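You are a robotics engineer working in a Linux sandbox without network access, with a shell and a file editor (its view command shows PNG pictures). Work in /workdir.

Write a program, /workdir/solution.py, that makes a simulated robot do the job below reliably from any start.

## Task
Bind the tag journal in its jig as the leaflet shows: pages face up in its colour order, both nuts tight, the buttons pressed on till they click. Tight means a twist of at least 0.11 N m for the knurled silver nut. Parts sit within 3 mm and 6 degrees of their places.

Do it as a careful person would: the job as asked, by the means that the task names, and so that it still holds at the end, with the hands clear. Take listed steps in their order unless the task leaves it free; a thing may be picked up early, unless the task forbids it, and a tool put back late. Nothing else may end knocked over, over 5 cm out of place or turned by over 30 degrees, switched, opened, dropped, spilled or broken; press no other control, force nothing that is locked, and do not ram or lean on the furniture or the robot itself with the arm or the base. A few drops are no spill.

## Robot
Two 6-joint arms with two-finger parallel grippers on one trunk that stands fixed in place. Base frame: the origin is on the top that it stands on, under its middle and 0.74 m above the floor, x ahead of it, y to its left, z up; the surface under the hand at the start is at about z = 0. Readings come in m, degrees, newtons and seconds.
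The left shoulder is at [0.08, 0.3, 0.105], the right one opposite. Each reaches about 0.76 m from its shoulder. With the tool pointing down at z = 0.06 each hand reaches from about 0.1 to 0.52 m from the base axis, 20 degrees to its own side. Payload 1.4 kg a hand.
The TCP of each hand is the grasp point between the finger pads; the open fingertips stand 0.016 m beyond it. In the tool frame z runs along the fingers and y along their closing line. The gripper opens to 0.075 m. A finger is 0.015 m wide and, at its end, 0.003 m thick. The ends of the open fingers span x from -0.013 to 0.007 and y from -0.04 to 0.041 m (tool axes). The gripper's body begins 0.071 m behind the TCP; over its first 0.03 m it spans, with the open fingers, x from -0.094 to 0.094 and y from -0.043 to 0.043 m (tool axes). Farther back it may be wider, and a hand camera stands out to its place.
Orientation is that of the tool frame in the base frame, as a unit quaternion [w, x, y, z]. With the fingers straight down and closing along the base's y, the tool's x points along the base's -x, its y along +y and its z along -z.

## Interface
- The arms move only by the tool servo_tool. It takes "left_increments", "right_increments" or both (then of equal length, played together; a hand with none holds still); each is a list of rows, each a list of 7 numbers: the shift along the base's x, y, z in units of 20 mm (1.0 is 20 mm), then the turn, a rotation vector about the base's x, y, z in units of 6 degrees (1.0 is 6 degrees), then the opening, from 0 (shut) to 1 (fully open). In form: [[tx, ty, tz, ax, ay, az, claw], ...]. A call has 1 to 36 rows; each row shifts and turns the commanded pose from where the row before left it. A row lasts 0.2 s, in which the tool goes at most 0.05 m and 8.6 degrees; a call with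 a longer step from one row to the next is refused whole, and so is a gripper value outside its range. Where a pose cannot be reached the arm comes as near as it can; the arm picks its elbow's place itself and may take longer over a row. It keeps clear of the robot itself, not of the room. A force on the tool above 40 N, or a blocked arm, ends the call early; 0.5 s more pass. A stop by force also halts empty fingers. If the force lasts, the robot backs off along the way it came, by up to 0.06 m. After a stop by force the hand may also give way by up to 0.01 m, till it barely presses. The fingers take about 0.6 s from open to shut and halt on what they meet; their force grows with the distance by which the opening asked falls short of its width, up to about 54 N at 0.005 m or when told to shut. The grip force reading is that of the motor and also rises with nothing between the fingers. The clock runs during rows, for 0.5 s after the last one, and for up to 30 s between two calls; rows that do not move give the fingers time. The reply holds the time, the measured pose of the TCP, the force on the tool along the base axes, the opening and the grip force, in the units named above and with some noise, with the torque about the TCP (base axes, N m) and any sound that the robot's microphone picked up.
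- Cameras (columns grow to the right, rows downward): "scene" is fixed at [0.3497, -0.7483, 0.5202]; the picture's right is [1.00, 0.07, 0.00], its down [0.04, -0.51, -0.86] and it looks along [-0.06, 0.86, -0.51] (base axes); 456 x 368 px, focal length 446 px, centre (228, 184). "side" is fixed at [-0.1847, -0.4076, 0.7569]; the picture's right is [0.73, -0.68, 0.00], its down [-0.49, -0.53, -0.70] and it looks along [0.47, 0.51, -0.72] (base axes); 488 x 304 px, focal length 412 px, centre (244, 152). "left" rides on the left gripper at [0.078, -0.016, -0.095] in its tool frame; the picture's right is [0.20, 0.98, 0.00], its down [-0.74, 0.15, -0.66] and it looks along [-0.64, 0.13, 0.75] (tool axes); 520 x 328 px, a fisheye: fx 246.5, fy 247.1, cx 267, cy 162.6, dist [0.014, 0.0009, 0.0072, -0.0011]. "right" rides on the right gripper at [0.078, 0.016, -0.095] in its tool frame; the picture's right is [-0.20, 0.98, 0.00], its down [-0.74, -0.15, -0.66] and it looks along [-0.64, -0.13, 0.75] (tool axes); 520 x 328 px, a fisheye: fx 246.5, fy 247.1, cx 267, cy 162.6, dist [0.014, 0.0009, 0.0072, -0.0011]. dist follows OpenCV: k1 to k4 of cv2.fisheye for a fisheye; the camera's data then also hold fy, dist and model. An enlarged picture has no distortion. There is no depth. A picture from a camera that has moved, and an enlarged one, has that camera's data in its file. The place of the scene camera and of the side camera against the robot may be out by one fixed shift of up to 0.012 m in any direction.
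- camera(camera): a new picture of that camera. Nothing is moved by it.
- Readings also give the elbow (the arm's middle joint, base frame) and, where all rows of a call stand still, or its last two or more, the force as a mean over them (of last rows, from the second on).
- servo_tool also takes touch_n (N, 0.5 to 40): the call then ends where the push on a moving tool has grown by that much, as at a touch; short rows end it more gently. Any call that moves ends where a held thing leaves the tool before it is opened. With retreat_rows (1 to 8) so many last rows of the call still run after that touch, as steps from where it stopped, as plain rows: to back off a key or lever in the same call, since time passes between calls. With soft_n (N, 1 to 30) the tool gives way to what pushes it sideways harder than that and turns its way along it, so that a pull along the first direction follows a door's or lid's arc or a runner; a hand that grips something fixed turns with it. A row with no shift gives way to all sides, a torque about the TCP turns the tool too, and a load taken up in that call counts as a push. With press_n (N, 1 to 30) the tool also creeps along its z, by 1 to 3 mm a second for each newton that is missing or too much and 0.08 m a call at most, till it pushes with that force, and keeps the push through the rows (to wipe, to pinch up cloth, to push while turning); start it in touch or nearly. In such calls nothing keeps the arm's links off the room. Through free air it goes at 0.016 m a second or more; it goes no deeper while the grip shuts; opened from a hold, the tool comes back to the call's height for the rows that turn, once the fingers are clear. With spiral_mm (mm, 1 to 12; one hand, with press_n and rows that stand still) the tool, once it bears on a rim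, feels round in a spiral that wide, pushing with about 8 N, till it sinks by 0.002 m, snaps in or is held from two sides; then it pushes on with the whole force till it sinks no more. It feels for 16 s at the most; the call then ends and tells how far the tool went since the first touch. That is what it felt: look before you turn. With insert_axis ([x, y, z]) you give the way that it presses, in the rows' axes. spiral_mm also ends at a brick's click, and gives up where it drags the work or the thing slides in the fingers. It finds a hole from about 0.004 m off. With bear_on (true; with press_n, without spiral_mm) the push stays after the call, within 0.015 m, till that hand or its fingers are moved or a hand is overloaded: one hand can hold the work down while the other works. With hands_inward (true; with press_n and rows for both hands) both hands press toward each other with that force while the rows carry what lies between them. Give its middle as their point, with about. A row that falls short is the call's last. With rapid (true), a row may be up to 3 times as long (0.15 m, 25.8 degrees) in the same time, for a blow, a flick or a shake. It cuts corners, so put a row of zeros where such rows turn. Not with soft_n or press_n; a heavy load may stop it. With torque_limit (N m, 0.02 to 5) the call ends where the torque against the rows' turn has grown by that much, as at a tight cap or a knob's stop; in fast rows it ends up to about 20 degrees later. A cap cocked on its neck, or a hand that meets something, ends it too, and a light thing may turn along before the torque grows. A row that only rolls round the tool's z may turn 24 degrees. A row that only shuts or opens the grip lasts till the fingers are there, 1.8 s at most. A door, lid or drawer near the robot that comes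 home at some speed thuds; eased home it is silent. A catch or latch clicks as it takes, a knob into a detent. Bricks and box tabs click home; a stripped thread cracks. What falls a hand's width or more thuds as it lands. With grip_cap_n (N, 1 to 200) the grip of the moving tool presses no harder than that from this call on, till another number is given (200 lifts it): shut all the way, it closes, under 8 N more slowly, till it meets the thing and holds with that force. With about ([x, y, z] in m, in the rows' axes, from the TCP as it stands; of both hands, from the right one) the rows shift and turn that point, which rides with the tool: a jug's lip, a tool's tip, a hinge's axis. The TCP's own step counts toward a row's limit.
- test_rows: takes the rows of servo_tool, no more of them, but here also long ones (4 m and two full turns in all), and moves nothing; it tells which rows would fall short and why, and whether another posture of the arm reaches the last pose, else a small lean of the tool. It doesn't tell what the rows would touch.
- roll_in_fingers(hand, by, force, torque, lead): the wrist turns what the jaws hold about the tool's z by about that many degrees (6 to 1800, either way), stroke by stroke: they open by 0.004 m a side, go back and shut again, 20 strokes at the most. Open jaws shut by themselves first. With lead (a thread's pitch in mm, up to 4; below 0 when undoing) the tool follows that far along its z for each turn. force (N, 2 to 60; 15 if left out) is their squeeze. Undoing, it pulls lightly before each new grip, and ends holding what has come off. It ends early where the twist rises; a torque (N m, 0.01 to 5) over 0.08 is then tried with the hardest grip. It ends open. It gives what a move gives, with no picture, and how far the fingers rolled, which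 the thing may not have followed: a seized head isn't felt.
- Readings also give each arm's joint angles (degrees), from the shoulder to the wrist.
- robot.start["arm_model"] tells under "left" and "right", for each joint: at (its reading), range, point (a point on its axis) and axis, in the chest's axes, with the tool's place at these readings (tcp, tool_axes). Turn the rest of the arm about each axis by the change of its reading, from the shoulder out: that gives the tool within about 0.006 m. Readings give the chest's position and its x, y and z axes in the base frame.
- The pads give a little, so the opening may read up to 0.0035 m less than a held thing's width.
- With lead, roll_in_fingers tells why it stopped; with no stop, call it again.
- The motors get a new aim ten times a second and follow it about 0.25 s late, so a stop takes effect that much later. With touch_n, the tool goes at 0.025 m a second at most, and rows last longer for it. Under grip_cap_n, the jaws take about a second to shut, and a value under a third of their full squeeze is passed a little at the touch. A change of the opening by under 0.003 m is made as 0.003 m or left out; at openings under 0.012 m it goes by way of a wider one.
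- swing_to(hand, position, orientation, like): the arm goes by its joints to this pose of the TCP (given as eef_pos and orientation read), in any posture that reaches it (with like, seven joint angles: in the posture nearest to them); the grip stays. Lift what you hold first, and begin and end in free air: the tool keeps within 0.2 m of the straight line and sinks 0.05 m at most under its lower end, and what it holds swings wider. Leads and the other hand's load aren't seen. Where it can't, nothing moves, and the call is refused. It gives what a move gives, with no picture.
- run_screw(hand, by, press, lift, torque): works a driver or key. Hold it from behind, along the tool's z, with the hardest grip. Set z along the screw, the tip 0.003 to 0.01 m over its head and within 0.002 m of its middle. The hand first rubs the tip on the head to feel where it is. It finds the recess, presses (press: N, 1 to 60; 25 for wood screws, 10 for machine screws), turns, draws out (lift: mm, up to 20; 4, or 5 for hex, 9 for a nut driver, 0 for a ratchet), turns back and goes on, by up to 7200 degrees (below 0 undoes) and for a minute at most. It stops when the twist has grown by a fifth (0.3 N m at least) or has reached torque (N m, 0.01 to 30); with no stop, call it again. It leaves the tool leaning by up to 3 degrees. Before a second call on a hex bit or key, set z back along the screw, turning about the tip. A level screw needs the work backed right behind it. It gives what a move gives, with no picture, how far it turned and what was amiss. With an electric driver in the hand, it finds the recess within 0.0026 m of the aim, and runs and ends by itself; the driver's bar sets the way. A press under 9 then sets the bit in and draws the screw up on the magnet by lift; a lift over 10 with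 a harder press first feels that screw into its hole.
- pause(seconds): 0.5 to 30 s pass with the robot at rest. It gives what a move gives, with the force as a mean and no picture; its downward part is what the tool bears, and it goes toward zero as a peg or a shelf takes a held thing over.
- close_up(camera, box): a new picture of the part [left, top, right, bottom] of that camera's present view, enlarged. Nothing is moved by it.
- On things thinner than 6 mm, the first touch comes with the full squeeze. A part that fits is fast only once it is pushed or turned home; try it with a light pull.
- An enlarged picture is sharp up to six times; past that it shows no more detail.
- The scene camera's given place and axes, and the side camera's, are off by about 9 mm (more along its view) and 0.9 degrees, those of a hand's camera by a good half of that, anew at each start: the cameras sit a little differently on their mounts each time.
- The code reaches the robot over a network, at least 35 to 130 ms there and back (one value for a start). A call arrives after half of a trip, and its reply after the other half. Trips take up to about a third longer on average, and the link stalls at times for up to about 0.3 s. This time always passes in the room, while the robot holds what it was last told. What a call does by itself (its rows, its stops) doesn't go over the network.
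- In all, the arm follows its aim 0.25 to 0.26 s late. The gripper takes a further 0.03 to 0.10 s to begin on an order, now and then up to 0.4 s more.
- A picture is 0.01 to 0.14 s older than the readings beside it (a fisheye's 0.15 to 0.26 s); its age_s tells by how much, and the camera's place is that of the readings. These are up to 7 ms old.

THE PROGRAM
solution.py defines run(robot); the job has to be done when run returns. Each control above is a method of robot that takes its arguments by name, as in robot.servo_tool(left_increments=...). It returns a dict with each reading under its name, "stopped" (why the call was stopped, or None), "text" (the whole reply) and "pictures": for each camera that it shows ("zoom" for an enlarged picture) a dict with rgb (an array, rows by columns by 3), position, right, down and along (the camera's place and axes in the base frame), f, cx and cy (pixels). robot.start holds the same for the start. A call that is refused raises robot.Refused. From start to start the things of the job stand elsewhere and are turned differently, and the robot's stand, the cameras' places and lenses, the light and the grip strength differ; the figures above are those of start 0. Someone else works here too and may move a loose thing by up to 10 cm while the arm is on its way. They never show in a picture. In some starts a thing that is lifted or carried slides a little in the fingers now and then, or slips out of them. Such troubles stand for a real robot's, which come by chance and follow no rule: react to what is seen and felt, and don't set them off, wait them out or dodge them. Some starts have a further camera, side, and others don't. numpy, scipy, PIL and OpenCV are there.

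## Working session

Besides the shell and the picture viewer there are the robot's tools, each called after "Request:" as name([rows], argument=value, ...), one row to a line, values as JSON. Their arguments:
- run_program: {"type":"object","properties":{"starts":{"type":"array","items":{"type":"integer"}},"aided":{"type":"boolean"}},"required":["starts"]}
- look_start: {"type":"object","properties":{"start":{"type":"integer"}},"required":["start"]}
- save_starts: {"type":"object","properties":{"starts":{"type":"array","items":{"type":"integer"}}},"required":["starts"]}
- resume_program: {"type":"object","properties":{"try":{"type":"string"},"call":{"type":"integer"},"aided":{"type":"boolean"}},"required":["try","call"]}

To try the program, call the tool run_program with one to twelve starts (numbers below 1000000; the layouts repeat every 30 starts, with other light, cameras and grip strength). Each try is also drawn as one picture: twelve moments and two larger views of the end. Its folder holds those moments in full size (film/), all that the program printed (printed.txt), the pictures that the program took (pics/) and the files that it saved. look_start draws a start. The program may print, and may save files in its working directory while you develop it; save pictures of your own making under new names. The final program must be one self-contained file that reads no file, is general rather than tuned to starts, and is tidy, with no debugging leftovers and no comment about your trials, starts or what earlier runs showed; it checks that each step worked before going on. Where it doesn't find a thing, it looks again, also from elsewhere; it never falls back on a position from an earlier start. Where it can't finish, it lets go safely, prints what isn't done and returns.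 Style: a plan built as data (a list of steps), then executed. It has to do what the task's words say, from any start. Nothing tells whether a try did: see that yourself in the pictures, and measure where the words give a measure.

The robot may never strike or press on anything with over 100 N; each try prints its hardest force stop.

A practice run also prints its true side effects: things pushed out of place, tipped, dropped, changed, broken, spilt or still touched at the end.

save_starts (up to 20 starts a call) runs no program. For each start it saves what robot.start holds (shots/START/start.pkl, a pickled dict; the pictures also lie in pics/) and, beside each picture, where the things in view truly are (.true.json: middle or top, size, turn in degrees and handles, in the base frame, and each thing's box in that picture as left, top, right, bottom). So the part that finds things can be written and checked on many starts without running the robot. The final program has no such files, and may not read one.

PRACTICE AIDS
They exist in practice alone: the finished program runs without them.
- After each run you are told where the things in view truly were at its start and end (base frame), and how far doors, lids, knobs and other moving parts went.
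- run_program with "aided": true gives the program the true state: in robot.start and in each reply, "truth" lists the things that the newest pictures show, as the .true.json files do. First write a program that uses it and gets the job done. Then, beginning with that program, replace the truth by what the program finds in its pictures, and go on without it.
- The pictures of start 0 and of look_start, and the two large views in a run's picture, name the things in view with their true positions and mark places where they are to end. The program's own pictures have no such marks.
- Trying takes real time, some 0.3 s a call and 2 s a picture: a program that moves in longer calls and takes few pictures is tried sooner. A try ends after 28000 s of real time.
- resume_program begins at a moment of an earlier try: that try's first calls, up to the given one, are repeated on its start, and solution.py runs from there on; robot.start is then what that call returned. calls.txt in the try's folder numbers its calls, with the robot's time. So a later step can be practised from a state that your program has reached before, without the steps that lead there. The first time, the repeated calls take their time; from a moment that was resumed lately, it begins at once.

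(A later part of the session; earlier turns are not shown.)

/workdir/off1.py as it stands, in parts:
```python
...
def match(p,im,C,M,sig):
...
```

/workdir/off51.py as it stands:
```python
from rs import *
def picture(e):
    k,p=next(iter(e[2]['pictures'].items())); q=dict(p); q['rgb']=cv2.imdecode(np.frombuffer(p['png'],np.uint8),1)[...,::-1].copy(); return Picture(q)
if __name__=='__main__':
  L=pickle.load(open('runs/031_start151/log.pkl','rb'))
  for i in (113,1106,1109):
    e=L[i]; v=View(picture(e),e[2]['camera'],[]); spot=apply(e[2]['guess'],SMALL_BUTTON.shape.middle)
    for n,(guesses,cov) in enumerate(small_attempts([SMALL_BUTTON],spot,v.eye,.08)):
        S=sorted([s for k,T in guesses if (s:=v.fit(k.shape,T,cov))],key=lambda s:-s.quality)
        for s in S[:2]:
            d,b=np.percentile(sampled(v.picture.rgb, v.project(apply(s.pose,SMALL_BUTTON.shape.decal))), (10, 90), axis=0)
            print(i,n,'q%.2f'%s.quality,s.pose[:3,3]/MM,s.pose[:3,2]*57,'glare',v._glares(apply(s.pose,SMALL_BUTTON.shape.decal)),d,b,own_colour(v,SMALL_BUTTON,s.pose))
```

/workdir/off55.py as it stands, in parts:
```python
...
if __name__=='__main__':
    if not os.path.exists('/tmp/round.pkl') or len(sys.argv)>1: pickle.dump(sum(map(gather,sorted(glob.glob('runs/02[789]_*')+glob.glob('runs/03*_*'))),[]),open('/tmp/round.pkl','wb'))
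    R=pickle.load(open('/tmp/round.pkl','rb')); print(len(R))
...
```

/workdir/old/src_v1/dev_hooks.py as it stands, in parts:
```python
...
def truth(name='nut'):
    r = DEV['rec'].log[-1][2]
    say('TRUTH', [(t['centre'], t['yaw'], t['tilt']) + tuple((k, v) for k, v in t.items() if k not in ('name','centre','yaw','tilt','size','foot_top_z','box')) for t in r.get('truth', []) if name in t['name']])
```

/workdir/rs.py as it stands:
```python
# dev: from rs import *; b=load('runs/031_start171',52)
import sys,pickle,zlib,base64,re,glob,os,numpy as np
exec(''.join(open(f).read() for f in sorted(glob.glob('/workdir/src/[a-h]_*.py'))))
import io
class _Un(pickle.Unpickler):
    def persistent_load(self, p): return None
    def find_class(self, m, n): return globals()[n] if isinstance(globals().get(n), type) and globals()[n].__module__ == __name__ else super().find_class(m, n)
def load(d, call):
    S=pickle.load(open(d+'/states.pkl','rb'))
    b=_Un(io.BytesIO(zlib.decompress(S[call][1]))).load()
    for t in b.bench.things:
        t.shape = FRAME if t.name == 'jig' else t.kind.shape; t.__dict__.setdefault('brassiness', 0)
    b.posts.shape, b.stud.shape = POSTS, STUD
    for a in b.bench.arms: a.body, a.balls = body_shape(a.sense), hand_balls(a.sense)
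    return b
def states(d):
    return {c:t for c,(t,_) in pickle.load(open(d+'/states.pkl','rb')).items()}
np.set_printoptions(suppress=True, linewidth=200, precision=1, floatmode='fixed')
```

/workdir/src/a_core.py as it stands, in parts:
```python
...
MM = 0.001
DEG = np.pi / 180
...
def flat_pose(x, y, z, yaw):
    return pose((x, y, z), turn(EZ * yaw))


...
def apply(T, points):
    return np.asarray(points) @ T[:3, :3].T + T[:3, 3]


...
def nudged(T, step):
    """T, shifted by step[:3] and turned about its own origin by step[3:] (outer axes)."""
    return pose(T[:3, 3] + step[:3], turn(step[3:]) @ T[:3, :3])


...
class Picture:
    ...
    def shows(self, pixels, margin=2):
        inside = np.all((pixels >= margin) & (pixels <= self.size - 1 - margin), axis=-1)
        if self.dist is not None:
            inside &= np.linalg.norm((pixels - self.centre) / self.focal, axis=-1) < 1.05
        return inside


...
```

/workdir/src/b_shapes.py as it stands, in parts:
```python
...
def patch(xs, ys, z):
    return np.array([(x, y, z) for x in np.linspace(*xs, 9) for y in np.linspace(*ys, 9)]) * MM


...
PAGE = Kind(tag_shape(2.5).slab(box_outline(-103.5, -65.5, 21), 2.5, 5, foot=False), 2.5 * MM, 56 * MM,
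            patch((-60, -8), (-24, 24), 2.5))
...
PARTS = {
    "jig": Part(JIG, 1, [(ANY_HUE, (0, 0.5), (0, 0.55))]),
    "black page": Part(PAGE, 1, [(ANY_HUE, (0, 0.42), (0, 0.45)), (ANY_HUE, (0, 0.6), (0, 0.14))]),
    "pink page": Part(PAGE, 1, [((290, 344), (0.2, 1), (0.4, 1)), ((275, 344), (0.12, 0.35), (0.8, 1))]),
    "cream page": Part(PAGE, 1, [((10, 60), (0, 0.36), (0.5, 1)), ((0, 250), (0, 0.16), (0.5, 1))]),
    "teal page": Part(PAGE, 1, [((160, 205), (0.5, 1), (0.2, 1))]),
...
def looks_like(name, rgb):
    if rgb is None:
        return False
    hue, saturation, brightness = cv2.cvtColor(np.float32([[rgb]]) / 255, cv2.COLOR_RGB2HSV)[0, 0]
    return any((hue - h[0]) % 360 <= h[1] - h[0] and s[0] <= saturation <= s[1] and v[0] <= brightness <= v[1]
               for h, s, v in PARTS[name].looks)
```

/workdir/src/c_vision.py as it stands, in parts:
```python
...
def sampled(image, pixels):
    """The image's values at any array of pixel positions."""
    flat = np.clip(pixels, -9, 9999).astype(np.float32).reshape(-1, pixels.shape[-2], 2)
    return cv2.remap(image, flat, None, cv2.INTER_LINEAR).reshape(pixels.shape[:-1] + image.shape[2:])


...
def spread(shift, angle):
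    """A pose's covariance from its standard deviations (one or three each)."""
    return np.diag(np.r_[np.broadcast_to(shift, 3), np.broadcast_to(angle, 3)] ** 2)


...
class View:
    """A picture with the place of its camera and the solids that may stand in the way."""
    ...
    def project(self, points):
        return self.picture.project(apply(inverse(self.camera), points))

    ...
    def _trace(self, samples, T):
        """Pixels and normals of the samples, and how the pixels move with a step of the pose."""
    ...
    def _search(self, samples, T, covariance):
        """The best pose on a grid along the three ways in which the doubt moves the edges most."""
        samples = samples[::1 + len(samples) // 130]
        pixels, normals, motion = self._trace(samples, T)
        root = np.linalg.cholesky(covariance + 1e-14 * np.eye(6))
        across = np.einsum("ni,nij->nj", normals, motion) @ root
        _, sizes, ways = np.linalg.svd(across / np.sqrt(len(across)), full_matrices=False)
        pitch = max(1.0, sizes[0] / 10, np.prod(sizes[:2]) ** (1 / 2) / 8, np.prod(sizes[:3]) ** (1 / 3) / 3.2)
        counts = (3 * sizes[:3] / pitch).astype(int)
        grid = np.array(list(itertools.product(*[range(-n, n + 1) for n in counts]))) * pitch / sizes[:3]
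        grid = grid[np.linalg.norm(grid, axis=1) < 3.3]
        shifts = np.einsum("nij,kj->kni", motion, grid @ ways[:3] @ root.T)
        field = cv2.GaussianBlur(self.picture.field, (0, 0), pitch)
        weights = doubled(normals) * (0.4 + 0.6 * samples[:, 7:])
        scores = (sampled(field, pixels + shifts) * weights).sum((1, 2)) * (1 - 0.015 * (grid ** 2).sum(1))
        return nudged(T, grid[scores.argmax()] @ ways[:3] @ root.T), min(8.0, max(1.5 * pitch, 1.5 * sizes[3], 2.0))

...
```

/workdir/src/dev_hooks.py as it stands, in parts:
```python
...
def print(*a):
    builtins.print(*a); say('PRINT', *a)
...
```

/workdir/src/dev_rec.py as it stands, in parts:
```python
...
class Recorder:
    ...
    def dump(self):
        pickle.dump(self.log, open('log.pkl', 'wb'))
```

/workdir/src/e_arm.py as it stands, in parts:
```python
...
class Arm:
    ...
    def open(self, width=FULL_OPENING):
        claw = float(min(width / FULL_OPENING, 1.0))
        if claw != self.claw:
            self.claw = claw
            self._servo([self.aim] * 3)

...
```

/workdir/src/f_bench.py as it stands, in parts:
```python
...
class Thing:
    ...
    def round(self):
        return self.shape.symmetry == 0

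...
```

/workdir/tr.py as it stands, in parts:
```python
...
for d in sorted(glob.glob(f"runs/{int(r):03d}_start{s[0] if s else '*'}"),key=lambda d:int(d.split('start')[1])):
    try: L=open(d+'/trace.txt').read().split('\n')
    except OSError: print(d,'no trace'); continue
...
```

View /workdir/pics/m.png

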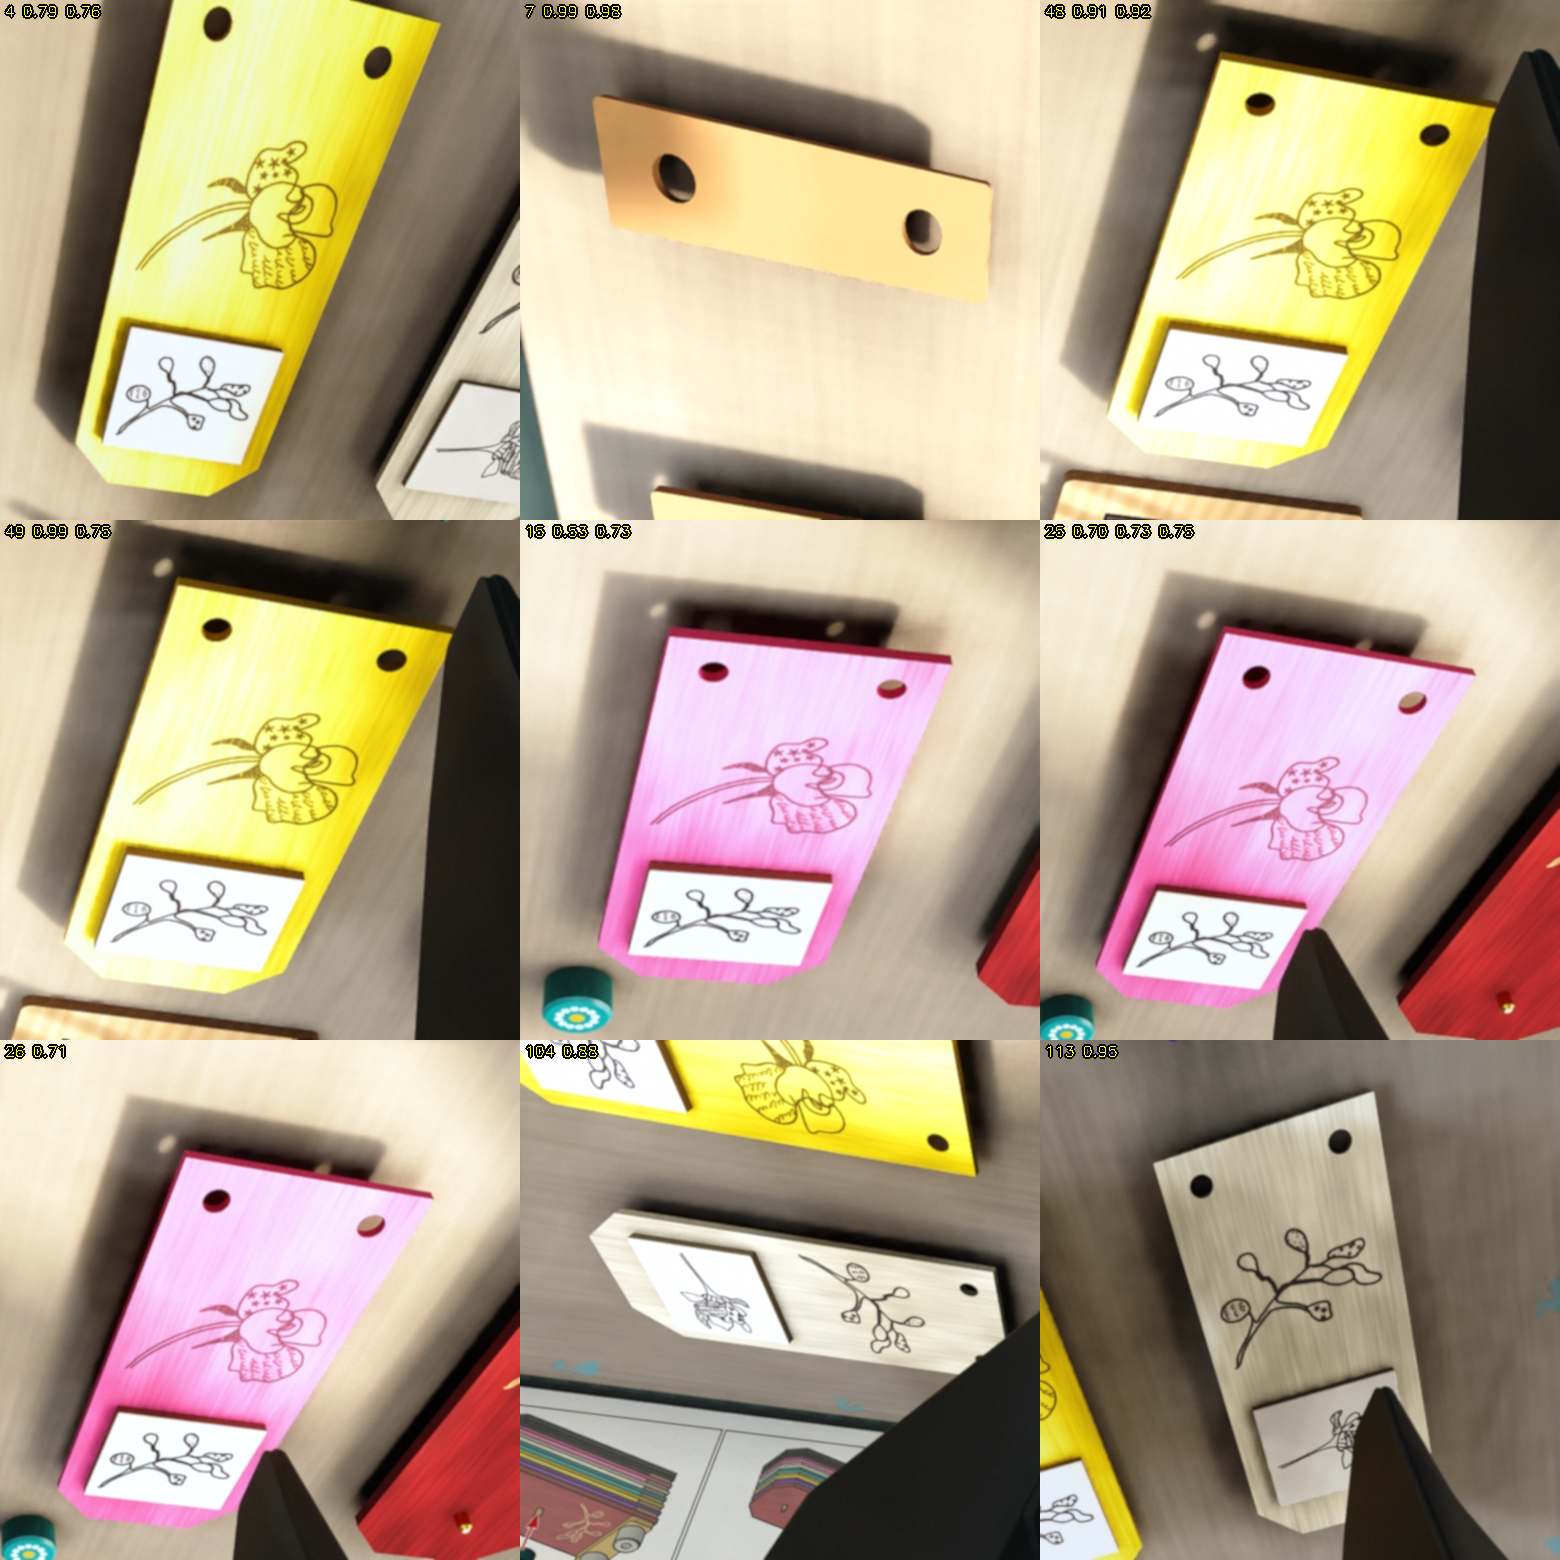

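```bash
cd /workdir && cat > off56.py <<'E'
# page colour dataset from all observations in logged runs
from off51 import *
from scipy.spatial import cKDTree
part=int(sys.argv[1]); out=[]
CARD=patch((-101,-68),(-19,19),5)
for d in sorted(glob.glob('runs/02[789]_*')+glob.glob('runs/03[0-4]_*'))[part::2]:
    if not os.path.exists(d+'/log.pkl') or not os.path.exists(d+'/trace.txt'): continue
    L=pickle.load(open(d+'/log.pkl','rb')); truth={}
    for e in L[:135]:
        for t in e[2].get('truth',[]) or []:
            if ' tag' in t['name'] and t['centre'][2]>.017 and t['tilt']<3: truth.setdefault(t['name'],t)
    for line in open(d+'/trace.txt'):
        m=re.match(r'\[(\d+)\]\s+(obs|wide) (l|r) (\w+) page True.* at \[([^\]]*)\]',line)
        if not m: continue
        i=int(m[1]); p=np.array(m[5].split(),float)*MM
        if np.hypot(*p[:2])<.1 or not .012<p[2]<.021: continue
        c=[(np.linalg.norm(apply(flat_pose(*p,t['yaw']*DEG+np.pi*k),PAGE.shape.middle)[:2]-t['centre'][:2]),n,t['yaw']*DEG+np.pi*k) for n,t in truth.items() for k in (0,1)]
        if not c or min(c)[0]>.025: continue
        _,name,yaw=min(c); e=L[i]; P=picture(e); notes=[n['px'].astype(float) for n in e[2].get('notes',[])]
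        if not notes: continue
        v=View(P,P.read,[]); T=flat_pose(*p,yaw)
        # ICP onto the noted pixels
        S=PAGE.shape.samples; best=None
        mid=v.project(apply(T,S[:,:3]))
        for px in notes:
            if len(px)<60 or np.median(cKDTree(mid).query(px)[0])>P.focal[0]*.15: continue
            U=T
            for it in range(25):
                pix,nrm,mot=v._trace(S,U); dd,j=cKDTree(pix).query(px)
                A=np.einsum('ni,nij->nj',nrm[j],mot[j]); r=((px-pix[j])*nrm[j]).sum(1)
                A=np.vstack([A,.3*mot[j].reshape(-1,6)]); r=np.r_[r,.3*(px-pix[j]).ravel()]
                U=nudged(U,np.linalg.solve(A.T@A+np.linalg.inv(spread(3*MM,2*DEG))*max(np.mean(dd**2),1)*3,A.T@r))
            err=np.mean(dd)/P.focal[0]*np.linalg.norm(p-v.eye)
            if best is None or err<best[0]: best=err,U,px
        if best is None or best[0]>.5*MM: continue
        U,px=best[1:]
        hull=cv2.convexHull(px.astype(np.float32))
        def cols(pts):
            q=v.project(apply(U,pts)); ok=P.shows(q,3)&np.array([cv2.pointPolygonTest(hull,tuple(map(float,x)),False)>0 for x in q])
            return sampled(P.rgb,q)[ok]
        out.append((d[5:],i,m[2],name,cols(PAGE.face),cols(CARD)))
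    print(d,len(out),flush=True)
pickle.dump(out,open(f'pagecols{part}.pkl','wb'))
E
(OMP_NUM_THREADS=1 python off56.py 0 > /tmp/o56_0.txt 2>&1 &) ; (OMP_NUM_THREADS=1 python off56.py 1 > /tmp/o56_1.txt 2>&1 &) ; sleep 45; tail -3 /tmp/o56_?.txt; ./tr.py 034:197 -g 'STEP|PRINT|WAY nut|TEST' -w 200 | tail -45
```

```text
[0] STEP find the parts
[84] STEP thread the black page on the posts
[86] TEST False 8 left hand would fall short: row 10 (row 10: the arm would meet the robot's body; short by 0.006 m and 0.0 degrees; another posture
[87] TEST False 8 left hand would fall short: row 11 (row 11: the arm would meet the robot's body; short by 0.008 m and 0.0 degrees; another posture
[88] TEST False 11 left hand would fall short: row 11 (row 11: the arm would meet the robot's body; short by 0.006 m and 0.0 degrees; another posture
[89] TEST True 16 every row is in reach
[118] PRINT thread the black page on the posts: the fingers did not close on the black page
[153] STEP thread the spacer on the posts
[186] STEP thread the pink page on the posts
[218] STEP thread the spacer on the posts
[249] STEP thread the cream page on the posts
[284] STEP thread the spacer on the posts
[316] STEP thread the teal page on the posts
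[345] STEP thread the spacer on the posts
[376] STEP thread the yellow page on the posts
[404] STEP thread the spacer on the posts
[433] STEP thread the purple page on the posts
[464] STEP thread the spacer on the posts
[494] STEP thread the red cover on the posts
[523] STEP thread the brass bar on the posts
[524] TEST True 39 every row is in reach
[537] PRINT thread the brass bar on the posts: the brass bar slipped out of the fingers
[552] TEST True 25 every row is in reach
[589] STEP set on the first nut
[591] TEST True 6 every row is in reach
[591] WAY nut [20.7 -98.9 5.9] [0.1 -0.0 57.0] left cost 7 z [-0.1 0.0 -57.0] x [-1.0 -0.1] op 34 
[610] PRINT set on the first nut: the left arm did not get where it was to go
[616] PRINT set on the first nut: the left arm did not get where it was to go
[622] PRINT set on the first nut: the left arm did not get where it was to go
[628] PRINT set on the first nut: the left arm did not get where it was to go
[634] PRINT set on the first nut: the left arm did not get where it was to go
[640] PRINT set on the first nut: the left arm did not get where it was to go
[646] PRINT set on the first nut: the left arm did not get where it was to go
[646] STEP take the hands away
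[652] PRINT take the hands away: the left arm did not get where it was to go
[658] PRINT take the hands away: the left arm did not get where it was to go
[664] PRINT take the hands away: the left arm did not get where it was to go
[670] PRINT take the hands away: the left arm did not get where it was to go
[676] PRINT take the hands away: the left arm did not get where it was to go
[682] PRINT take the hands away: the left arm did not get where it was to go
[688] PRINT take the hands away: the left arm did not get where it was to go
[688] PRINT Not done: set on the first nut; run the first nut down; set on the second nut; tighten the second nut; tighten the first nut; make sure of the second nut; press on the teal button; press otail: option used in invalid context -- 3
```

```bash
cd /workdir && ./tr.py 034:197 589..618 -w 260; tail -n 3 /tmp/o56_0.txt; tail -n 3 /tmp/o56_1.txt
```

```text
[589] obs r brass bar True q98 sh0.57 chi2 [-0.1 -0.4 -1.3 -0.3 0.2 -0.0] at [299.4 -9.9 48.9] T[-1,-6,0] y90 t179
[589] SEATED brass bar [0.0 -0.2 -0.7 -0.2 0.2 -0.0]
[589] STATE 589 (15, 'thread the brass bar on the posts')
[589] STEP set on the first nut
[590] servo r 34 tool [270.3 -459.0 124.7] lag [0.4 0.8 0.1] F [3 -1 1] Mz -0.01 op 66.3 0.1
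[591] TEST True 6 every row is in reach
[591] WAY nut [20.7 -98.9 5.9] [0.1 -0.0 57.0] left cost 7 z [-0.1 0.0 -57.0] x [-1.0 -0.1] op 34 
[593] servo l 38 tool [21.6 -98.6 75.8] lag [-0.1 0.2 1.4] F [0 0 2] Mz -0.02 op 66.3 0.1
[594] servo l 3 tool [21.6 -99.0 74.3] lag [-0.0 -0.3 -0.8] F [0 1 0] Mz 0.04 op 34.3 0.0
[596] obs l nut True q98 sh1.00 chi1 [-0.6 0.3 -1.0 -1.6 1.5 0.0] at [20.3 -98.6 -0.1] L T[-4,3,1] y35 t0
[597] servo l 9 tool [22.7 -98.2 39.2] lag [1.5 0.3 1.2] F [0 -1 2] Mz 0.02 op 34.3 0.0
[598] obs l nut True q97 sh1.00 chi1 [-0.2 -0.0 -0.1 -0.4 1.4 0.2] at [20.3 -98.6 -0.1] L T[-4,3,1] y35 t0
[599] servo l 11 tool [21.3 -98.6 21.0] lag [0.0 -0.1 0.1] F [0 1 2] Mz -0.02 op 34.3 0.0
[600] obs l nut True q96 sh1.00 chi7 [-0.8 0.2 -0.8 -0.6 0.1 -0.1] at [19.9 -98.5 -0.3] L T[-4,3,1] y35 t0
[601] servo l 5 tool [21.4 -97.7 18.5] lag [0.4 0.7 -0.2] F [0 2 1] Mz -0.02 op 34.3 0.1
[602] servo l 5 200 tool [21.2 -97.9 18.4] lag [0.0 0.1 -0.1] F [0 3 1] Mz 0.0 op 13.9 54.0
[603] servo l 7 tool [21.0 -98.4 42.8] lag [-0.2 -0.6 -3.5] F [0 -1 -3] Mz 0.0 op 13.9 54.1
[604] obs l nut True q96 sh0.75 chi1 [-0.9 1.1 0.8 -0.2 0.9 -0.0] at [1.7 0.8 18.6] T[-3,3,-1] y26 t0
[605] servo l 48 tool [74.1 -61.7 100.2] lag [0.0 0.0 0.0] F [-1 -5 2] Mz 0.01 op 13.9 53.9 left hand out of reach, approached as far as the arm can: row 16 (row 16: the arm would me
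[606] servo l 3 tool [74.1 -61.7 100.2] lag [0.0 0.0 0.0] F [0 -6 1] Mz 0.04 op 13.9 53.8
[607] servo l 36 tool [74.6 -60.5 100.9] lag [0.0 0.0 0.0] F [0 -9 2] Mz 0.0 op 13.9 54.0 left hand out of reach, approached as far as the arm can: row 3 (row 3: the arm would meet
[608] servo l 3 tool [74.8 -60.3 100.8] lag [0.2 0.2 -0.1] F [0 -6 1] Mz 0.01 op 13.9 53.8
[609] servo l 37 tool [76.6 -59.5 100.9] lag [0.0 0.0 0.0] F [0 -5 2] Mz 0.04 op 13.9 53.9 left hand out of reach, approached as far as the arm can: row 4 (row 4: the arm would meet
[610] servo l 3 tool [76.6 -59.4 100.9] lag [0.0 0.1 0.0] F [0 -5 1] Mz 0.03 op 13.9 53.7
[610] PRINT set on the first nut: the left arm did not get where it was to go
[611] servo l 39 tool [77.1 -59.0 101.0] lag [0.0 0.0 0.0] F [0 -6 1] Mz 0.05 op 13.9 54.7 left hand out of reach, approached as far as the arm can: row 4 (row 4: the arm would meet
[612] servo l 3 tool [77.0 -58.8 101.0] lag [-0.1 0.2 0.0] F [0 -6 1] Mz 0.03 op 13.9 53.8
[613] servo l 35 tool [77.0 -58.8 101.0] lag [0.0 0.0 0.0] F [1 -5 2] Mz 0.02 op 13.9 53.9 left hand out of reach, approached as far as the arm can: row 1 (row 1: the arm would meet
[614] servo l 3 tool [77.0 -58.7 101.0] lag [0.0 0.1 0.0] F [1 -5 1] Mz 0.04 op 13.9 54.1
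[615] servo l 35 tool [77.0 -58.7 101.0] lag [0.0 0.0 0.0] F [1 -4 2] Mz 0.02 op 13.9 54.2 left hand out of reach, approached as far as the arm can: row 1 (row 1: the arm would meet
[616] servo l 3 tool [77.0 -58.7 101.0] lag [0.0 0.0 0.0] F [0 -5 1] Mz 0.07 op 13.9 53.9
[616] PRINT set on the first nut: the left arm did not get where it was to go
[617] servo l 35 tool [77.0 -58.7 101.0] lag [0.0 0.0 0.0] F [1 -5 2] Mz 0.0 op 13.9 54.0 left hand out of reach, approached as far as the arm can: row 1 (row 1: the arm would meet
[618] servo l 3 tool [77.0 -58.6 101.1] lag [0.0 0.1 0.1] F [0 -4 0] Mz 0.02 op 13.9 53.9
runs/034_start196 1664
runs/034_start198 1711
runs/034_start200 1756
runs/034_start195 1577
runs/034_start197 1626
runs/034_start199 1670
```

```bash
cd /workdir && ./tr.py 034:197 84..135 -w 230 | grep -v wide
```

```text
[84] obs r nut True q93 sh1.00 chi3 [-2.5 4.2 -6.4 -2.9 -2.2 0.0] at [21.4 -98.9 1.3] T[-5,3,-1] y35 t0
[84] identify nut [23.7 -100.2 6.5] [0.93, 0.78] T[-5,3,-1] y35 t0
[84] STATE 84 (1, 'find the parts')
[84] STEP thread the black page on the posts
[85] servo r 26 tool [269.6 -460.4 125.1] lag [-0.6 0.1 -0.1] F [-2 1 -1] Mz -0.06 op 74.9 0.1
[86] TEST False 8 left hand would fall short: row 10 (row 10: the arm would meet the robot's body; short by 0.006 m and 0.0 degrees; another posture
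[87] TEST False 8 left hand would fall short: row 11 (row 11: the arm would meet the robot's body; short by 0.008 m and 0.0 degrees; another posture
[88] TEST False 11 left hand would fall short: row 11 (row 11: the arm would meet the robot's body; short by 0.006 m and 0.0 degrees; another posture
[89] TEST True 16 every row is in reach
[89] WAY black page [186.5 248.1 19.4] [0.0 0.0 57.0] left cost 117 z [0.3 -9.9 -56.1] x [-0.0 1.0] op 74 ('REST', array([390.0, 0.0, 9.0]))
[90] servo l 19 tool [185.2 254.3 86.5] lag [-1.1 1.3 1.0] F [0 -1 2] Mz -0.03 op 74.9 0.2
[91] servo l 3 tool [185.1 254.3 86.5] lag [-0.6 0.7 0.5] F [1 -1 2] Mz 0.05 op 74.9 0.1
[93] obs l black page True q90 sh0.97 chi2 [0.2 0.0 0.6 -0.0 -0.1 0.1] at [185.1 301.7 16.9] L T[6,-3,1] y-90 t0
[94] servo l 10 tool [187.1 253.2 44.2] lag [0.5 0.1 0.6] F [0 0 2] Mz -0.01 op 74.9 0.1
[95] obs l black page True q88/90/69 sh1.00 chi4/1/1 [-1.3 1.0 0.4 0.0 0.2 -0.0] at [184.9 301.8 17.0] L T[6,-3,0] y-90 t0
[96] servo l 9 tool [185.9 253.6 31.2] lag [-0.3 0.4 -1.5] F [0 -1 2] Mz 0.02 op 74.9 0.0
[97] obs l black page True q90 sh1.00 chi2 [-0.4 0.6 -0.1 -0.0 -0.1 0.1] at [184.8 301.9 17.0] L T[6,-3,0] y-90 t0
[98] servo l 4 tool [185.2 254.0 30.0] lag [-1.1 0.7 -0.5] F [2 0 1] Mz -0.03 op 74.9 0.0
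[99] servo l 5 25 tool [186.2 253.6 29.5] lag [0.4 -0.1 -0.8] F [-1 0 0] Mz -0.01 op 55.1 26.1
[100] servo l 7 tool [186.8 253.4 56.7] lag [0.8 -0.3 -0.7] F [1 0 -3] Mz 0.02 op 55.1 26.9
[101] obs l black page True q81/77/78 sh0.96 chi0/0/0 [1.1 0.2 0.3 0.2 0.0 -0.2] at [49.9 1.4 3.6] T[6,-3,0] y-90 t0
[102] servo l 31 tool [406.1 -45.1 40.1] lag [-0.7 0.1 -1.0] F [6 -7 1] Mz -0.03 op 55.1 27.2
[103] obs l black page True q85/87/87 sh0.96 chi0/0/0 [0.0 -0.0 -0.1 0.1 -0.2 0.0] at [49.9 1.4 3.6] T[-3,-9,1] y-70 t0
[104] servo l 5 tool [406.6 -45.5 25.5] lag [-0.3 -0.0 -1.3] F [7 -8 1] Mz 0.0 op 55.1 26.3
[105] servo l 7 tool [406.7 -45.8 21.9] lag [-0.3 -0.3 0.2] F [1 -1 0] Mz -0.07 op 55.1 26.6
[106] servo l 3 tool [406.7 -45.2 21.5] lag [-0.0 0.5 -0.3] F [1 -1 0] Mz 0.01 op 66.0 0.2
[107] servo l 7 tool [408.5 -46.4 49.1] lag [1.7 -1.2 2.8] F [-7 7 -2] Mz 0.0 op 66.0 0.0
[108] obs l black page True q79/79/79 sh1.00 chi2/1/0 [1.1 0.1 -2.2 -0.2 0.0 0.1] at [390.7 0.1 8.9] L T[-3,-10,1] y-70 t0
[108] WAY black page [410.8 -49.5 11.4] [-0.0 0.1 57.0] left cost 28 z [1.9 -4.7 -56.8] x [-0.4 0.9] op 74 
[109] servo l 15 tool [388.7 -0.3 77.5] lag [-2.1 -0.5 -1.8] F [3 -4 0] Mz -0.02 op 66.0 0.1
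[110] servo l 3 tool [388.4 0.2 77.0] lag [-1.3 0.2 -1.4] F [5 -5 1] Mz -0.01 op 73.9 0.0
[112] obs l black page True q77/77/77 sh1.00 chi4/0/0 [-0.1 0.7 0.3 -0.3 -0.0 0.1] at [390.6 1.2 8.8] L T[-3,-12,0] y-70 t0
[113] servo l 9 tool [390.1 1.5 37.7] lag [-0.9 0.0 -0.4] F [5 -6 1] Mz 0.02 op 73.9 0.0
[114] obs l black page True q90 sh1.00 chi2 [0.3 -0.2 0.6 0.2 0.0 0.1] at [390.6 1.2 8.9] L T[-3,-12,1] y-70 t0
[115] servo l 8 tool [390.1 1.9 25.6] lag [-0.5 0.5 -0.8] F [6 -6 1] Mz 0.02 op 73.9 0.0
[116] obs l black page True q91 sh1.00 chi2 [-0.4 -0.3 0.3 0.1 0.1 -0.1] at [390.5 1.0 8.9] L T[-3,-11,1] y-70 t0
[117] servo l 4 tool [391.5 1.2 26.7] lag [1.0 -0.0 2.3] F [-4 4 -1] Mz 0.02 op 73.9 0.1
[118] servo l 5 25 tool [392.0 0.9 26.2] lag [1.0 -0.3 0.7] F [-1 1 0] Mz 0.02 op 0.0 32.3
[118] PRINT thread the black page on the posts: the fingers did not close on the black page
[119] servo l 3 tool [392.0 1.0 26.3] lag [1.0 -0.2 0.8] F [-1 0 0] Mz -0.01 op 9.9 0.1
[120] servo l 12 tool [397.9 -2.8 99.2] lag [5.5 -3.9 0.8] F [-7 7 -3] Mz 0.02 op 9.9 0.1
[121] servo l 3 tool [397.9 -2.8 99.2] lag [5.5 -3.9 0.8] F [-6 6 -3] Mz 0.0 op 9.9 0.1
[122] servo l 7 tool [391.4 1.7 96.9] lag [-0.6 0.7 -1.7] F [5 -6 1] Mz 0.04 op 9.9 0.0
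[123] servo r 7 tool [270.1 -460.3 125.4] lag [0.1 -0.3 0.2] F [0 0 0] Mz 0.02 op 74.9 0.0
[124] servo l 30 tool [265.7 462.4 125.6] lag [-4.4 2.6 0.4] F [3 1 1] Mz 0.01 op 9.9 0.0
[124] WAY black page [410.6 -48.6 11.3] [0.1 -0.0 57.0] right cost 30 z [-1.9 4.7 -56.8] x [0.4 -0.9] op 74 
[125] servo r 31 tool [391.2 0.1 79.6] lag [0.6 -0.8 0.2] F [-6 -4 -2] Mz -0.02 op 74.9 0.1
[126] servo r 3 tool [391.2 0.1 79.6] lag [0.3 -0.4 0.1] F [-5 -3 -1] Mz -0.02 op 74.9 0.0
[128] obs r black page True q98 sh0.60 chi5 [-0.2 -0.7 -1.4 0.1 0.2 -0.1] at [390.2 0.6 8.4] L T[-2,-11,1] y-70 t0
[129] servo r 10 tool [389.6 -0.2 37.9] lag [-0.7 -0.3 0.9] F [1 1 2] Mz 0.03 op 74.9 0.1
[130] obs r black page True q88/88/88 sh0.67 chi3/0/0 [0.8 0.4 -0.6 0.1 -0.1 -0.0] at [390.3 0.6 8.3] L T[-2,-11,1] y-70 t0
[131] servo r 8 tool [390.0 0.2 27.4] lag [-0.4 -0.2 1.8] F [0 0 5] Mz 0.04 op 74.9 0.0
[132] obs r black page True q89 sh0.68 chi2 [-0.3 0.2 -0.7 0.0 -0.0 0.0] at [390.3 0.6 8.2] L T[-2,-11,1] y-70 t0
[133] servo r 6 tool [389.9 -0.8 27.6] lag [-0.5 -1.2 3.9] F [4 6 12] Mz -0.02 op 74.9 0.0
[134] servo r 5 25 tool [388.5 -1.5 27.0] lag [-1.7 -1.3 1.4] F [-3 -1 9] Mz 0.04 op 55.4 26.0
[135] servo r 7 tool [390.3 -1.0 49.8] lag [1.7 0.6 -5.1] F [-2 -1 -2] Mz 0.0 op 55.4 25.9
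```

```bash
cd /workdir && cat > off57.py <<'E'
from rs import *
import collections
D=pickle.load(open('pagecols0.pkl','rb'))+pickle.load(open('pagecols1.pkl','rb'))
def hsv(c): return cv2.cvtColor(np.float32([[c]])/255,cv2.COLOR_RGB2HSV)[0,0]
names=[n for n in PARTS if 'page' in n]
G=collections.defaultdict(list)
for d,i,k,name,f,c in D:
    if len(f)>3: G[name].append((d,i,k,np.median(f,axis=0),np.percentile(c,70,axis=0) if len(c)>3 else None,len(f)))
for name,l in G.items():
    H=np.array([hsv(x[3]) for x in l]); mine=[n for n in names if n.split()[0] in name][0]
    print(name,len(l),'h',np.percentile(H[:,0],(0,1,50,99,100)).round(),'s',np.percentile(H[:,1],(0,1,50,99,100)).round(2).tolist(),'v',np.percentile(H[:,2],(0,1,50,99,100)).round(2).tolist())
    n=0
    for x,h in zip(l,H):
        L=[n for n in names if looks_like(n,x[3])]
        if L!=[mine]:
            n+=1
            if n<int(sys.argv[1]) : print('    ',x[0],x[1],x[2],x[5],L,[round(float(a),2) for a in h],x[3],x[4])
    print('   wrong or none',n)
E
python off57.py 22
```

```text
purple tag page 507 h [ 20.0 183.0 267.0 277.0 279.0] s [0.04, 0.62, 0.76, 0.83, 0.9] v [0.09, 0.12, 0.51, 0.88, 0.93]
     027_start47 30 wide 76 ['teal page'] [177.89, 0.81, 0.55] [ 26.0 140.0 136.0] [250.0 254.0 249.0]
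     027_start47 425 obs 81 [] [268.89, 0.77, 0.14] [21.0  8.0 35.0] [243.0 236.0 220.0]
     029_start100 357 wide 69 ['black page'] [248.57, 0.34, 0.16] [29.0 27.0 41.0] [190.0 183.0 189.0]
     029_start107 34 wide 81 ['teal page'] [189.3, 0.9, 0.56] [ 15.0 124.0 144.0] [229.0 254.0 254.0]
     030_start145 397 obs 81 [] [264.44, 0.77, 0.14] [19.0  8.0 35.0] [204.0 204.0 194.0]
     030_start149 409 obs 81 [] [258.62, 0.83, 0.14] [15.0  6.0 35.0] [198.0 203.0 206.0]
     030_start149 411 obs 81 [] [259.2, 0.78, 0.13] [15.0  7.0 32.0] [209.0 214.0 218.0]
     031_start140 338 wide 70 ['black page'] [258.75, 0.26, 0.12] [25.0 22.5 30.5] [160.0 158.0 164.0]
     027_start33 325 wide 69 ['black page'] [20.0, 0.12, 0.09] [24.0 22.0 21.0] [206.0 206.0 200.0]
     027_start46 407 obs 81 [] [261.43, 0.82, 0.13] [16.0  6.0 34.0] [189.0 186.0 181.0]
     027_start46 409 obs 81 [] [262.11, 0.79, 0.09] [12.0  5.0 24.0] [157.0 152.0 147.0]
     027_start49 376 obs 81 [] [263.08, 0.81, 0.13] [16.0  6.0 32.0] [221.0 219.0 207.0]
     027_start58 310 wide 81 ['teal page'] [184.55, 0.86, 0.66] [ 24.0 158.0 169.0] [253.0 254.0 253.0]
     028_start70 130 wide 81 ['teal page'] [183.23, 0.87, 0.42] [ 14.0 102.0 107.0] [184.0 190.0 194.0]
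     029_start96 400 obs 81 [] [261.29, 0.82, 0.15] [18.0  7.0 38.0] [189.0 189.0 181.0]
     029_start98 383 obs 81 [] [267.86, 0.78, 0.14] [21.0  8.0 36.0] [235.0 232.0 216.0]
     031_start154 407 obs 81 [] [258.75, 0.84, 0.15] [16.0  6.0 38.0] [184.0 188.0 190.0]
     031_start154 409 obs 81 [] [258.26, 0.82, 0.11] [12.0  5.0 28.0] [170.0 174.0 177.0]
     033_start184 97 wide 81 ['black page'] [180.0, 0.04, 0.09] [23.0 24.0 24.0] [254.0 254.0 254.0]
     033_start184 193 wide 81 ['black page'] [180.0, 0.04, 0.09] [22.0 23.0 23.0] [254.0 254.0 254.0]
     034_start195 382 obs 81 [] [258.62, 0.78, 0.15] [17.0  8.0 37.0] [237.0 240.0 239.0]
   wrong or none 22
yellow tag page 807 h [ 27.0  47.0  54.0 250.0 271.0] s [0.15, 0.33, 0.9, 0.96, 0.97] v [0.11, 0.36, 0.92, 1.0, 1.0]
     027_start51 28 wide 74 ['black page'] [28.57, 0.25, 0.16] [41.5 36.0 31.0] [255.0 255.0 248.0]
     030_start134 32 wide 81 [] [61.69, 0.32, 0.88] [222.0 224.0 153.0] [223.0 224.0 221.0]
     030_start134 112 wide 80 [] [61.58, 0.33, 0.9] [228.0 230.0 154.0] [228.9 230.0 228.9]
     030_start134 171 wide 81 [] [61.85, 0.27, 0.94] [237.0 239.0 174.0] [236.0 238.0 237.0]
     030_start134 230 wide 59 [] [60.92, 0.26, 0.96] [245.0 246.0 181.0] [245.0 246.0 247.0]
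     030_start145 331 obs 81 [] [47.0, 0.97, 0.24] [62.0 49.0  2.0] [193.0 193.0 183.0]
     031_start171 27 wide 73 ['black page'] [28.24, 0.41, 0.16] [41.0 32.0 24.0] [254.0 255.0 249.0]
     033_start191 53 wide 81 ['cream page'] [60.0, 0.19, 1.0] [254.0 254.0 207.0] [254.0 254.0 253.0]
     033_start191 57 wide 81 [] [60.0, 0.37, 1.0] [254.0 254.0 160.0] [255.0 255.0 254.0]
     034_start171 28 wide 72 ['black page'] [26.67, 0.4, 0.18] [45.0 35.0 27.0] [255.0 255.0 251.0]
     034_start192 277 wide 81 [] [59.41, 0.41, 0.96] [246.0 245.0 144.0] [249.0 249.0 242.0]
     034_start198 103 obs 81 ['cream page'] [59.33, 0.35, 1.0] [255.0 254.0 165.0] [255.0 255.0 255.0]
     034_start198 115 wide 69 ['cream page'] [60.0, 0.26, 1.0] [254.0 254.0 189.0] [255.0 255.0 253.0]
     034_start198 119 wide 81 [] [59.44, 0.42, 1.0] [255.0 254.0 148.0] [254.0 255.0 252.0]
     034_start198 162 wide 81 [] [64.88, 0.35, 0.96] [238.0 245.0 159.0] [241.0 247.0 250.5]
     034_start198 221 wide 81 [] [64.93, 0.3, 0.96] [239.0 245.0 172.0] [244.0 250.0 253.0]
     034_start200 33 wide 81 [] [60.0, 0.41, 1.0] [254.0 254.0 150.0] [255.0 255.0 252.7]
     034_start200 222 wide 81 [] [60.0, 0.42, 1.0] [254.0 254.0 148.0] [254.2 254.2 254.0]
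     027_start46 420 obs 81 ['purple page'] [262.94, 0.83, 0.16] [20.0  7.0 41.0] [187.0 182.0 174.0]
     027_start46 424 wide 81 ['purple page'] [262.42, 0.79, 0.45] [ 58.0  24.0 115.0] [214.0 224.1 225.4]
     027_start46 425 obs 81 ['purple page'] [262.35, 0.79, 0.51] [ 65.0  27.0 129.0] [240.8 252.6 252.6]
   wrong or none 31
teal tag page 498 h [  0.0 164.0 183.0 216.0 330.0] s [0.0, 0.06, 0.86, 0.91, 0.92] v [0.05, 0.09, 0.52, 0.9, 0.97]
     027_start34 34 wide 81 ['black page'] [214.29, 0.24, 0.11] [22.0 25.0 29.0] [156.0 164.0 167.0]
     027_start34 269 obs 81 [] [191.16, 0.91, 0.18] [ 4.0 39.0 47.0] [224.0 233.0 238.0]
     027_start47 306 obs 81 [] [180.0, 0.87, 0.16] [ 5.0 40.0 40.0] [235.0 236.0 227.0]
     027_start47 308 obs 81 [] [182.14, 0.87, 0.13] [ 4.0 31.0 32.0] [240.0 231.0 214.0]
     029_start105 29 wide 81 ['black page'] [240.0, 0.06, 0.14] [34.0 34.0 36.0] [62.8 60.0 50.8]
     029_start105 93 wide 81 ['black page'] [0.0, 0.0, 0.09] [23.0 23.0 23.0] [225.0 227.0 227.0]
     030_start139 91 wide 81 ['purple page'] [273.33, 0.75, 0.47] [ 80.0  30.0 120.0] [218.0 208.0 207.0]
     030_start142 268 obs 81 [] [178.6, 0.86, 0.2] [ 7.0 50.0 49.0] [242.0 240.0 230.0]
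     030_start145 271 obs 81 [] [184.5, 0.85, 0.18] [ 7.0 44.0 47.0] [247.0 249.0 241.0]
     030_start145 273 obs 81 [] [184.0, 0.88, 0.13] [ 4.0 32.0 34.0] [218.0 219.0 211.0]
     030_start149 289 obs 81 [] [188.57, 0.9, 0.15] [ 4.0 34.0 39.0] [215.0 219.0 220.0]
     030_start149 291 obs 81 [] [188.57, 0.9, 0.12] [ 3.0 27.0 31.0] [218.0 222.0 223.0]
     027_start49 250 obs 81 [] [180.0, 0.89, 0.17] [ 5.0 44.0 44.0] [227.0 225.0 213.0]
     027_start49 252 obs 81 [] [180.0, 0.88, 0.13] [ 4.0 34.0 34.0] [215.0 213.0 201.0]
     029_start96 279 obs 81 [] [182.79, 0.88, 0.19] [ 6.0 47.0 49.0] [209.0 207.0 199.0]
     029_start96 281 obs 81 [] [183.64, 0.89, 0.15] [ 4.0 35.0 37.0] [200.0 197.0 188.0]
     029_start98 36 wide 81 ['black page'] [60.0, 0.09, 0.09] [22.0 22.0 20.0] [208.2 205.6 191.8]
     029_start98 263 obs 81 [] [180.0, 0.88, 0.19] [ 6.0 49.0 49.0] [251.0 249.0 234.0]
     029_start98 265 obs 81 [] [178.29, 0.87, 0.16] [ 5.0 40.0 39.0] [252.0 254.0 237.0]
     030_start144 35 wide 81 ['black page'] [216.0, 0.25, 0.08] [15.0 17.0 20.0] [125.0 134.0 137.0]
     030_start150 281 obs 81 [] [181.46, 0.89, 0.18] [ 5.0 45.0 46.0] [185.0 181.0 173.0]
   wrong or none 40
black tag page 502 h [  0.0   0.0 210.0 300.0 330.0] s [0.0, 0.0, 0.1, 0.86, 0.88] v [0.02, 0.02, 0.11, 0.63, 0.93]
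     034_start192 334 obs 81 ['teal page'] [181.8, 0.88, 0.45] [ 14.0 111.0 114.0] [235.0 244.0 240.0]
     034_start192 337 wide 81 ['teal page'] [182.47, 0.86, 0.33] [12.0 82.0 85.0] [229.0 234.0 231.0]
     034_start192 338 obs 81 ['teal page'] [180.63, 0.85, 0.44] [ 17.0 111.0 112.0] [234.0 235.0 232.0]
     034_start192 340 obs 81 ['teal page'] [181.79, 0.88, 0.3] [ 9.0 74.0 76.0] [234.0 234.0 232.0]
     034_start192 342 obs 81 ['teal page'] [181.07, 0.86, 0.25] [ 9.0 64.0 65.0] [251.0 252.0 249.0]
     029_start91 306 obs 81 ['teal page'] [180.79, 0.86, 0.35] [12.0 87.0 88.0] [245.0 233.0 228.0]
     029_start91 312 obs 81 ['teal page'] [183.82, 0.84, 0.81] [ 33.0 195.0 206.0] [255.0 255.0 255.0]
     029_start91 314 obs 81 ['teal page'] [183.91, 0.86, 0.63] [ 22.0 151.0 160.0] [252.0 252.0 248.0]
     029_start91 316 obs 81 ['teal page'] [184.78, 0.86, 0.63] [ 22.0 149.0 160.0] [254.0 254.0 254.0]
     030_start140 485 obs 81 ['purple page'] [266.62, 0.73, 0.71] [107.0  48.0 181.0] [255.0 254.0 250.0]
     030_start140 490 wide 81 ['purple page'] [260.56, 0.79, 0.54] [ 66.0  29.0 137.0] [232.0 233.0 240.0]
     030_start140 491 obs 81 ['purple page'] [265.77, 0.7, 0.87] [133.0  66.0 222.0] [255.0 255.0 255.0]
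     030_start140 493 obs 81 ['purple page'] [266.5, 0.75, 0.63] [ 93.0  40.0 160.0] [255.0 255.0 255.0]
     030_start140 495 obs 81 ['purple page'] [264.57, 0.78, 0.53] [ 73.0  30.0 135.0] [254.0 253.0 249.0]
     030_start140 507 obs 81 ['purple page'] [265.66, 0.71, 0.88] [134.0  66.0 225.0] [255.0 255.0 255.0]
     030_start140 510 wide 81 ['purple page'] [260.0, 0.79, 0.49] [ 59.0  26.0 125.0] [215.0 217.0 223.0]
     030_start140 511 obs 81 ['purple page'] [266.23, 0.7, 0.93] [143.0  70.0 237.0] [255.0 255.0 255.0]
     030_start140 513 obs 81 ['purple page'] [266.0, 0.75, 0.62] [ 91.0  39.0 159.0] [255.0 255.0 255.0]
     030_start140 515 obs 81 ['purple page'] [264.41, 0.77, 0.6] [ 84.0  36.0 154.0] [255.0 255.0 255.0]
   wrong or none 19
cream tag page 515 h [ 12.0  31.0  48.0 162.0 353.0] s [0.0, 0.01, 0.13, 0.34, 0.91] v [0.17, 0.33, 0.86, 1.0, 1.0]
     027_start34 209 obs 81 [] [84.0, 0.08, 0.5] [123.0 127.0 117.0] [241.0 249.0 252.0]
     027_start34 211 obs 81 [] [97.5, 0.07, 0.45] [111.0 116.0 108.0] [247.0 252.0 253.0]
     027_start39 213 obs 81 ['black page'] [42.86, 0.22, 0.38] [96.0 90.0 75.0] [180.0 180.0 174.0]
     027_start39 215 obs 81 ['black page'] [42.35, 0.26, 0.26] [66.0 61.0 49.0] [173.0 173.0 167.0]
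     027_start47 242 obs 81 ['black page'] [42.86, 0.25, 0.43] [110.0 102.0  82.0] [233.0 225.0 209.0]
     027_start56 175 obs 81 ['black page'] [40.8, 0.25, 0.4] [101.0  93.0  76.0] [216.0 206.0 194.0]
     029_start105 257 obs 81 ['black page'] [45.0, 0.18, 0.44] [113.0 108.0  93.0] [243.0 247.0 249.0]
     029_start107 30 wide 81 ['yellow page'] [59.31, 0.91, 0.75] [192.0 190.0  18.0] [230.0 252.0 253.0]
     029_start107 46 wide 74 ['black page'] [73.33, 0.07, 0.26] [65.0 66.0 61.5] [202.0 211.0 214.0]
     029_start95 188 obs 81 [] [45.0, 0.25, 0.5] [127.0 119.0  95.0] [234.0 227.0 212.0]
     029_start97 198 obs 81 [] [40.54, 0.29, 0.49] [126.0 114.0  89.0] [215.0 205.0 192.0]
     029_start97 200 obs 81 ['black page'] [43.45, 0.31, 0.37] [94.0 86.0 65.0] [193.0 185.0 172.0]
     030_start134 206 obs 81 [] [43.78, 0.31, 0.46] [118.0 108.0  81.0] [237.0 235.0 221.0]
     030_start139 222 obs 81 ['black page'] [36.0, 0.28, 0.35] [90.0 80.0 65.0] [199.0 187.0 178.0]
     030_start145 199 wide 81 [] [46.67, 0.21, 0.5] [127.0 121.0 100.0] [194.0 195.0 184.0]
     030_start145 202 obs 81 ['black page'] [51.82, 0.24, 0.36] [91.0 88.0 69.0] [198.0 196.0 185.0]
     030_start145 204 obs 81 ['black page'] [50.0, 0.26, 0.27] [68.0 65.0 50.0] [183.0 181.0 171.0]
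     030_start149 228 obs 81 ['black page'] [60.0, 0.12, 0.38] [96.0 96.0 84.0] [219.0 221.0 220.0]
     030_start149 230 obs 81 ['black page'] [55.71, 0.17, 0.33] [83.0 82.0 69.0] [226.0 230.0 229.0]
     031_start157 217 obs 81 ['black page'] [36.43, 0.26, 0.42] [108.0  97.0  80.0] [247.0 242.0 238.0]
     031_start163 86 wide 81 [] [353.33, 0.04, 0.91] [233.0 224.0 225.0] [236.0 228.0 238.0]
   wrong or none 51
pink tag page 597 h [  9.0 259.0 326.0 337.0 351.0] s [0.08, 0.14, 0.52, 0.74, 0.78] v [0.09, 0.29, 0.96, 1.0, 1.0]
     027_start39 75 wide 81 ['black page'] [24.0, 0.17, 0.11] [29.0 26.0 24.0] [254.0 253.0 254.0]
     027_start47 50 wide 81 ['black page'] [60.0, 0.08, 0.1] [25.0 25.0 23.0] [254.0 254.0 253.0]
     029_start107 48 wide 81 ['black page'] [340.0, 0.14, 0.09] [22.0 19.0 20.0] [242.0 242.0 248.0]
     029_start107 64 wide 81 ['black page'] [267.69, 0.12, 0.43] [102.0  96.0 109.0] [226.0 211.0 221.0]
     030_start134 49 wide 81 [] [303.0, 0.08, 1.0] [254.0 234.0 253.0] [255.0 255.0 254.0]
     027_start37 77 wide 81 ['black page'] [8.57, 0.3, 0.18] [46.0 34.0 32.0] [255.0 255.0 255.0]
     027_start46 160 obs 81 [] [332.8, 0.77, 0.38] [98.0 23.0 57.0] [178.0 183.0 180.0]
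     027_start46 162 obs 81 [] [335.59, 0.78, 0.3] [76.0 17.0 41.0] [169.0 172.0 169.0]
     028_start77 60 wide 81 ['black page'] [25.71, 0.32, 0.09] [22.0 18.0 15.0] [254.0 253.0 251.0]
     028_start77 79 wide 81 ['black page'] [351.43, 0.15, 0.36] [92.0 78.0 80.0] [252.0 234.0 236.0]
     034_start197 50 wide 81 ['black page'] [22.5, 0.26, 0.12] [31.0 26.0 23.0] [244.0 239.0 239.0]
     034_start197 72 wide 81 ['cream page'] [16.8, 0.19, 0.51] [130.0 112.0 105.0] [253.0 230.0 242.0]
   wrong or none 12
```

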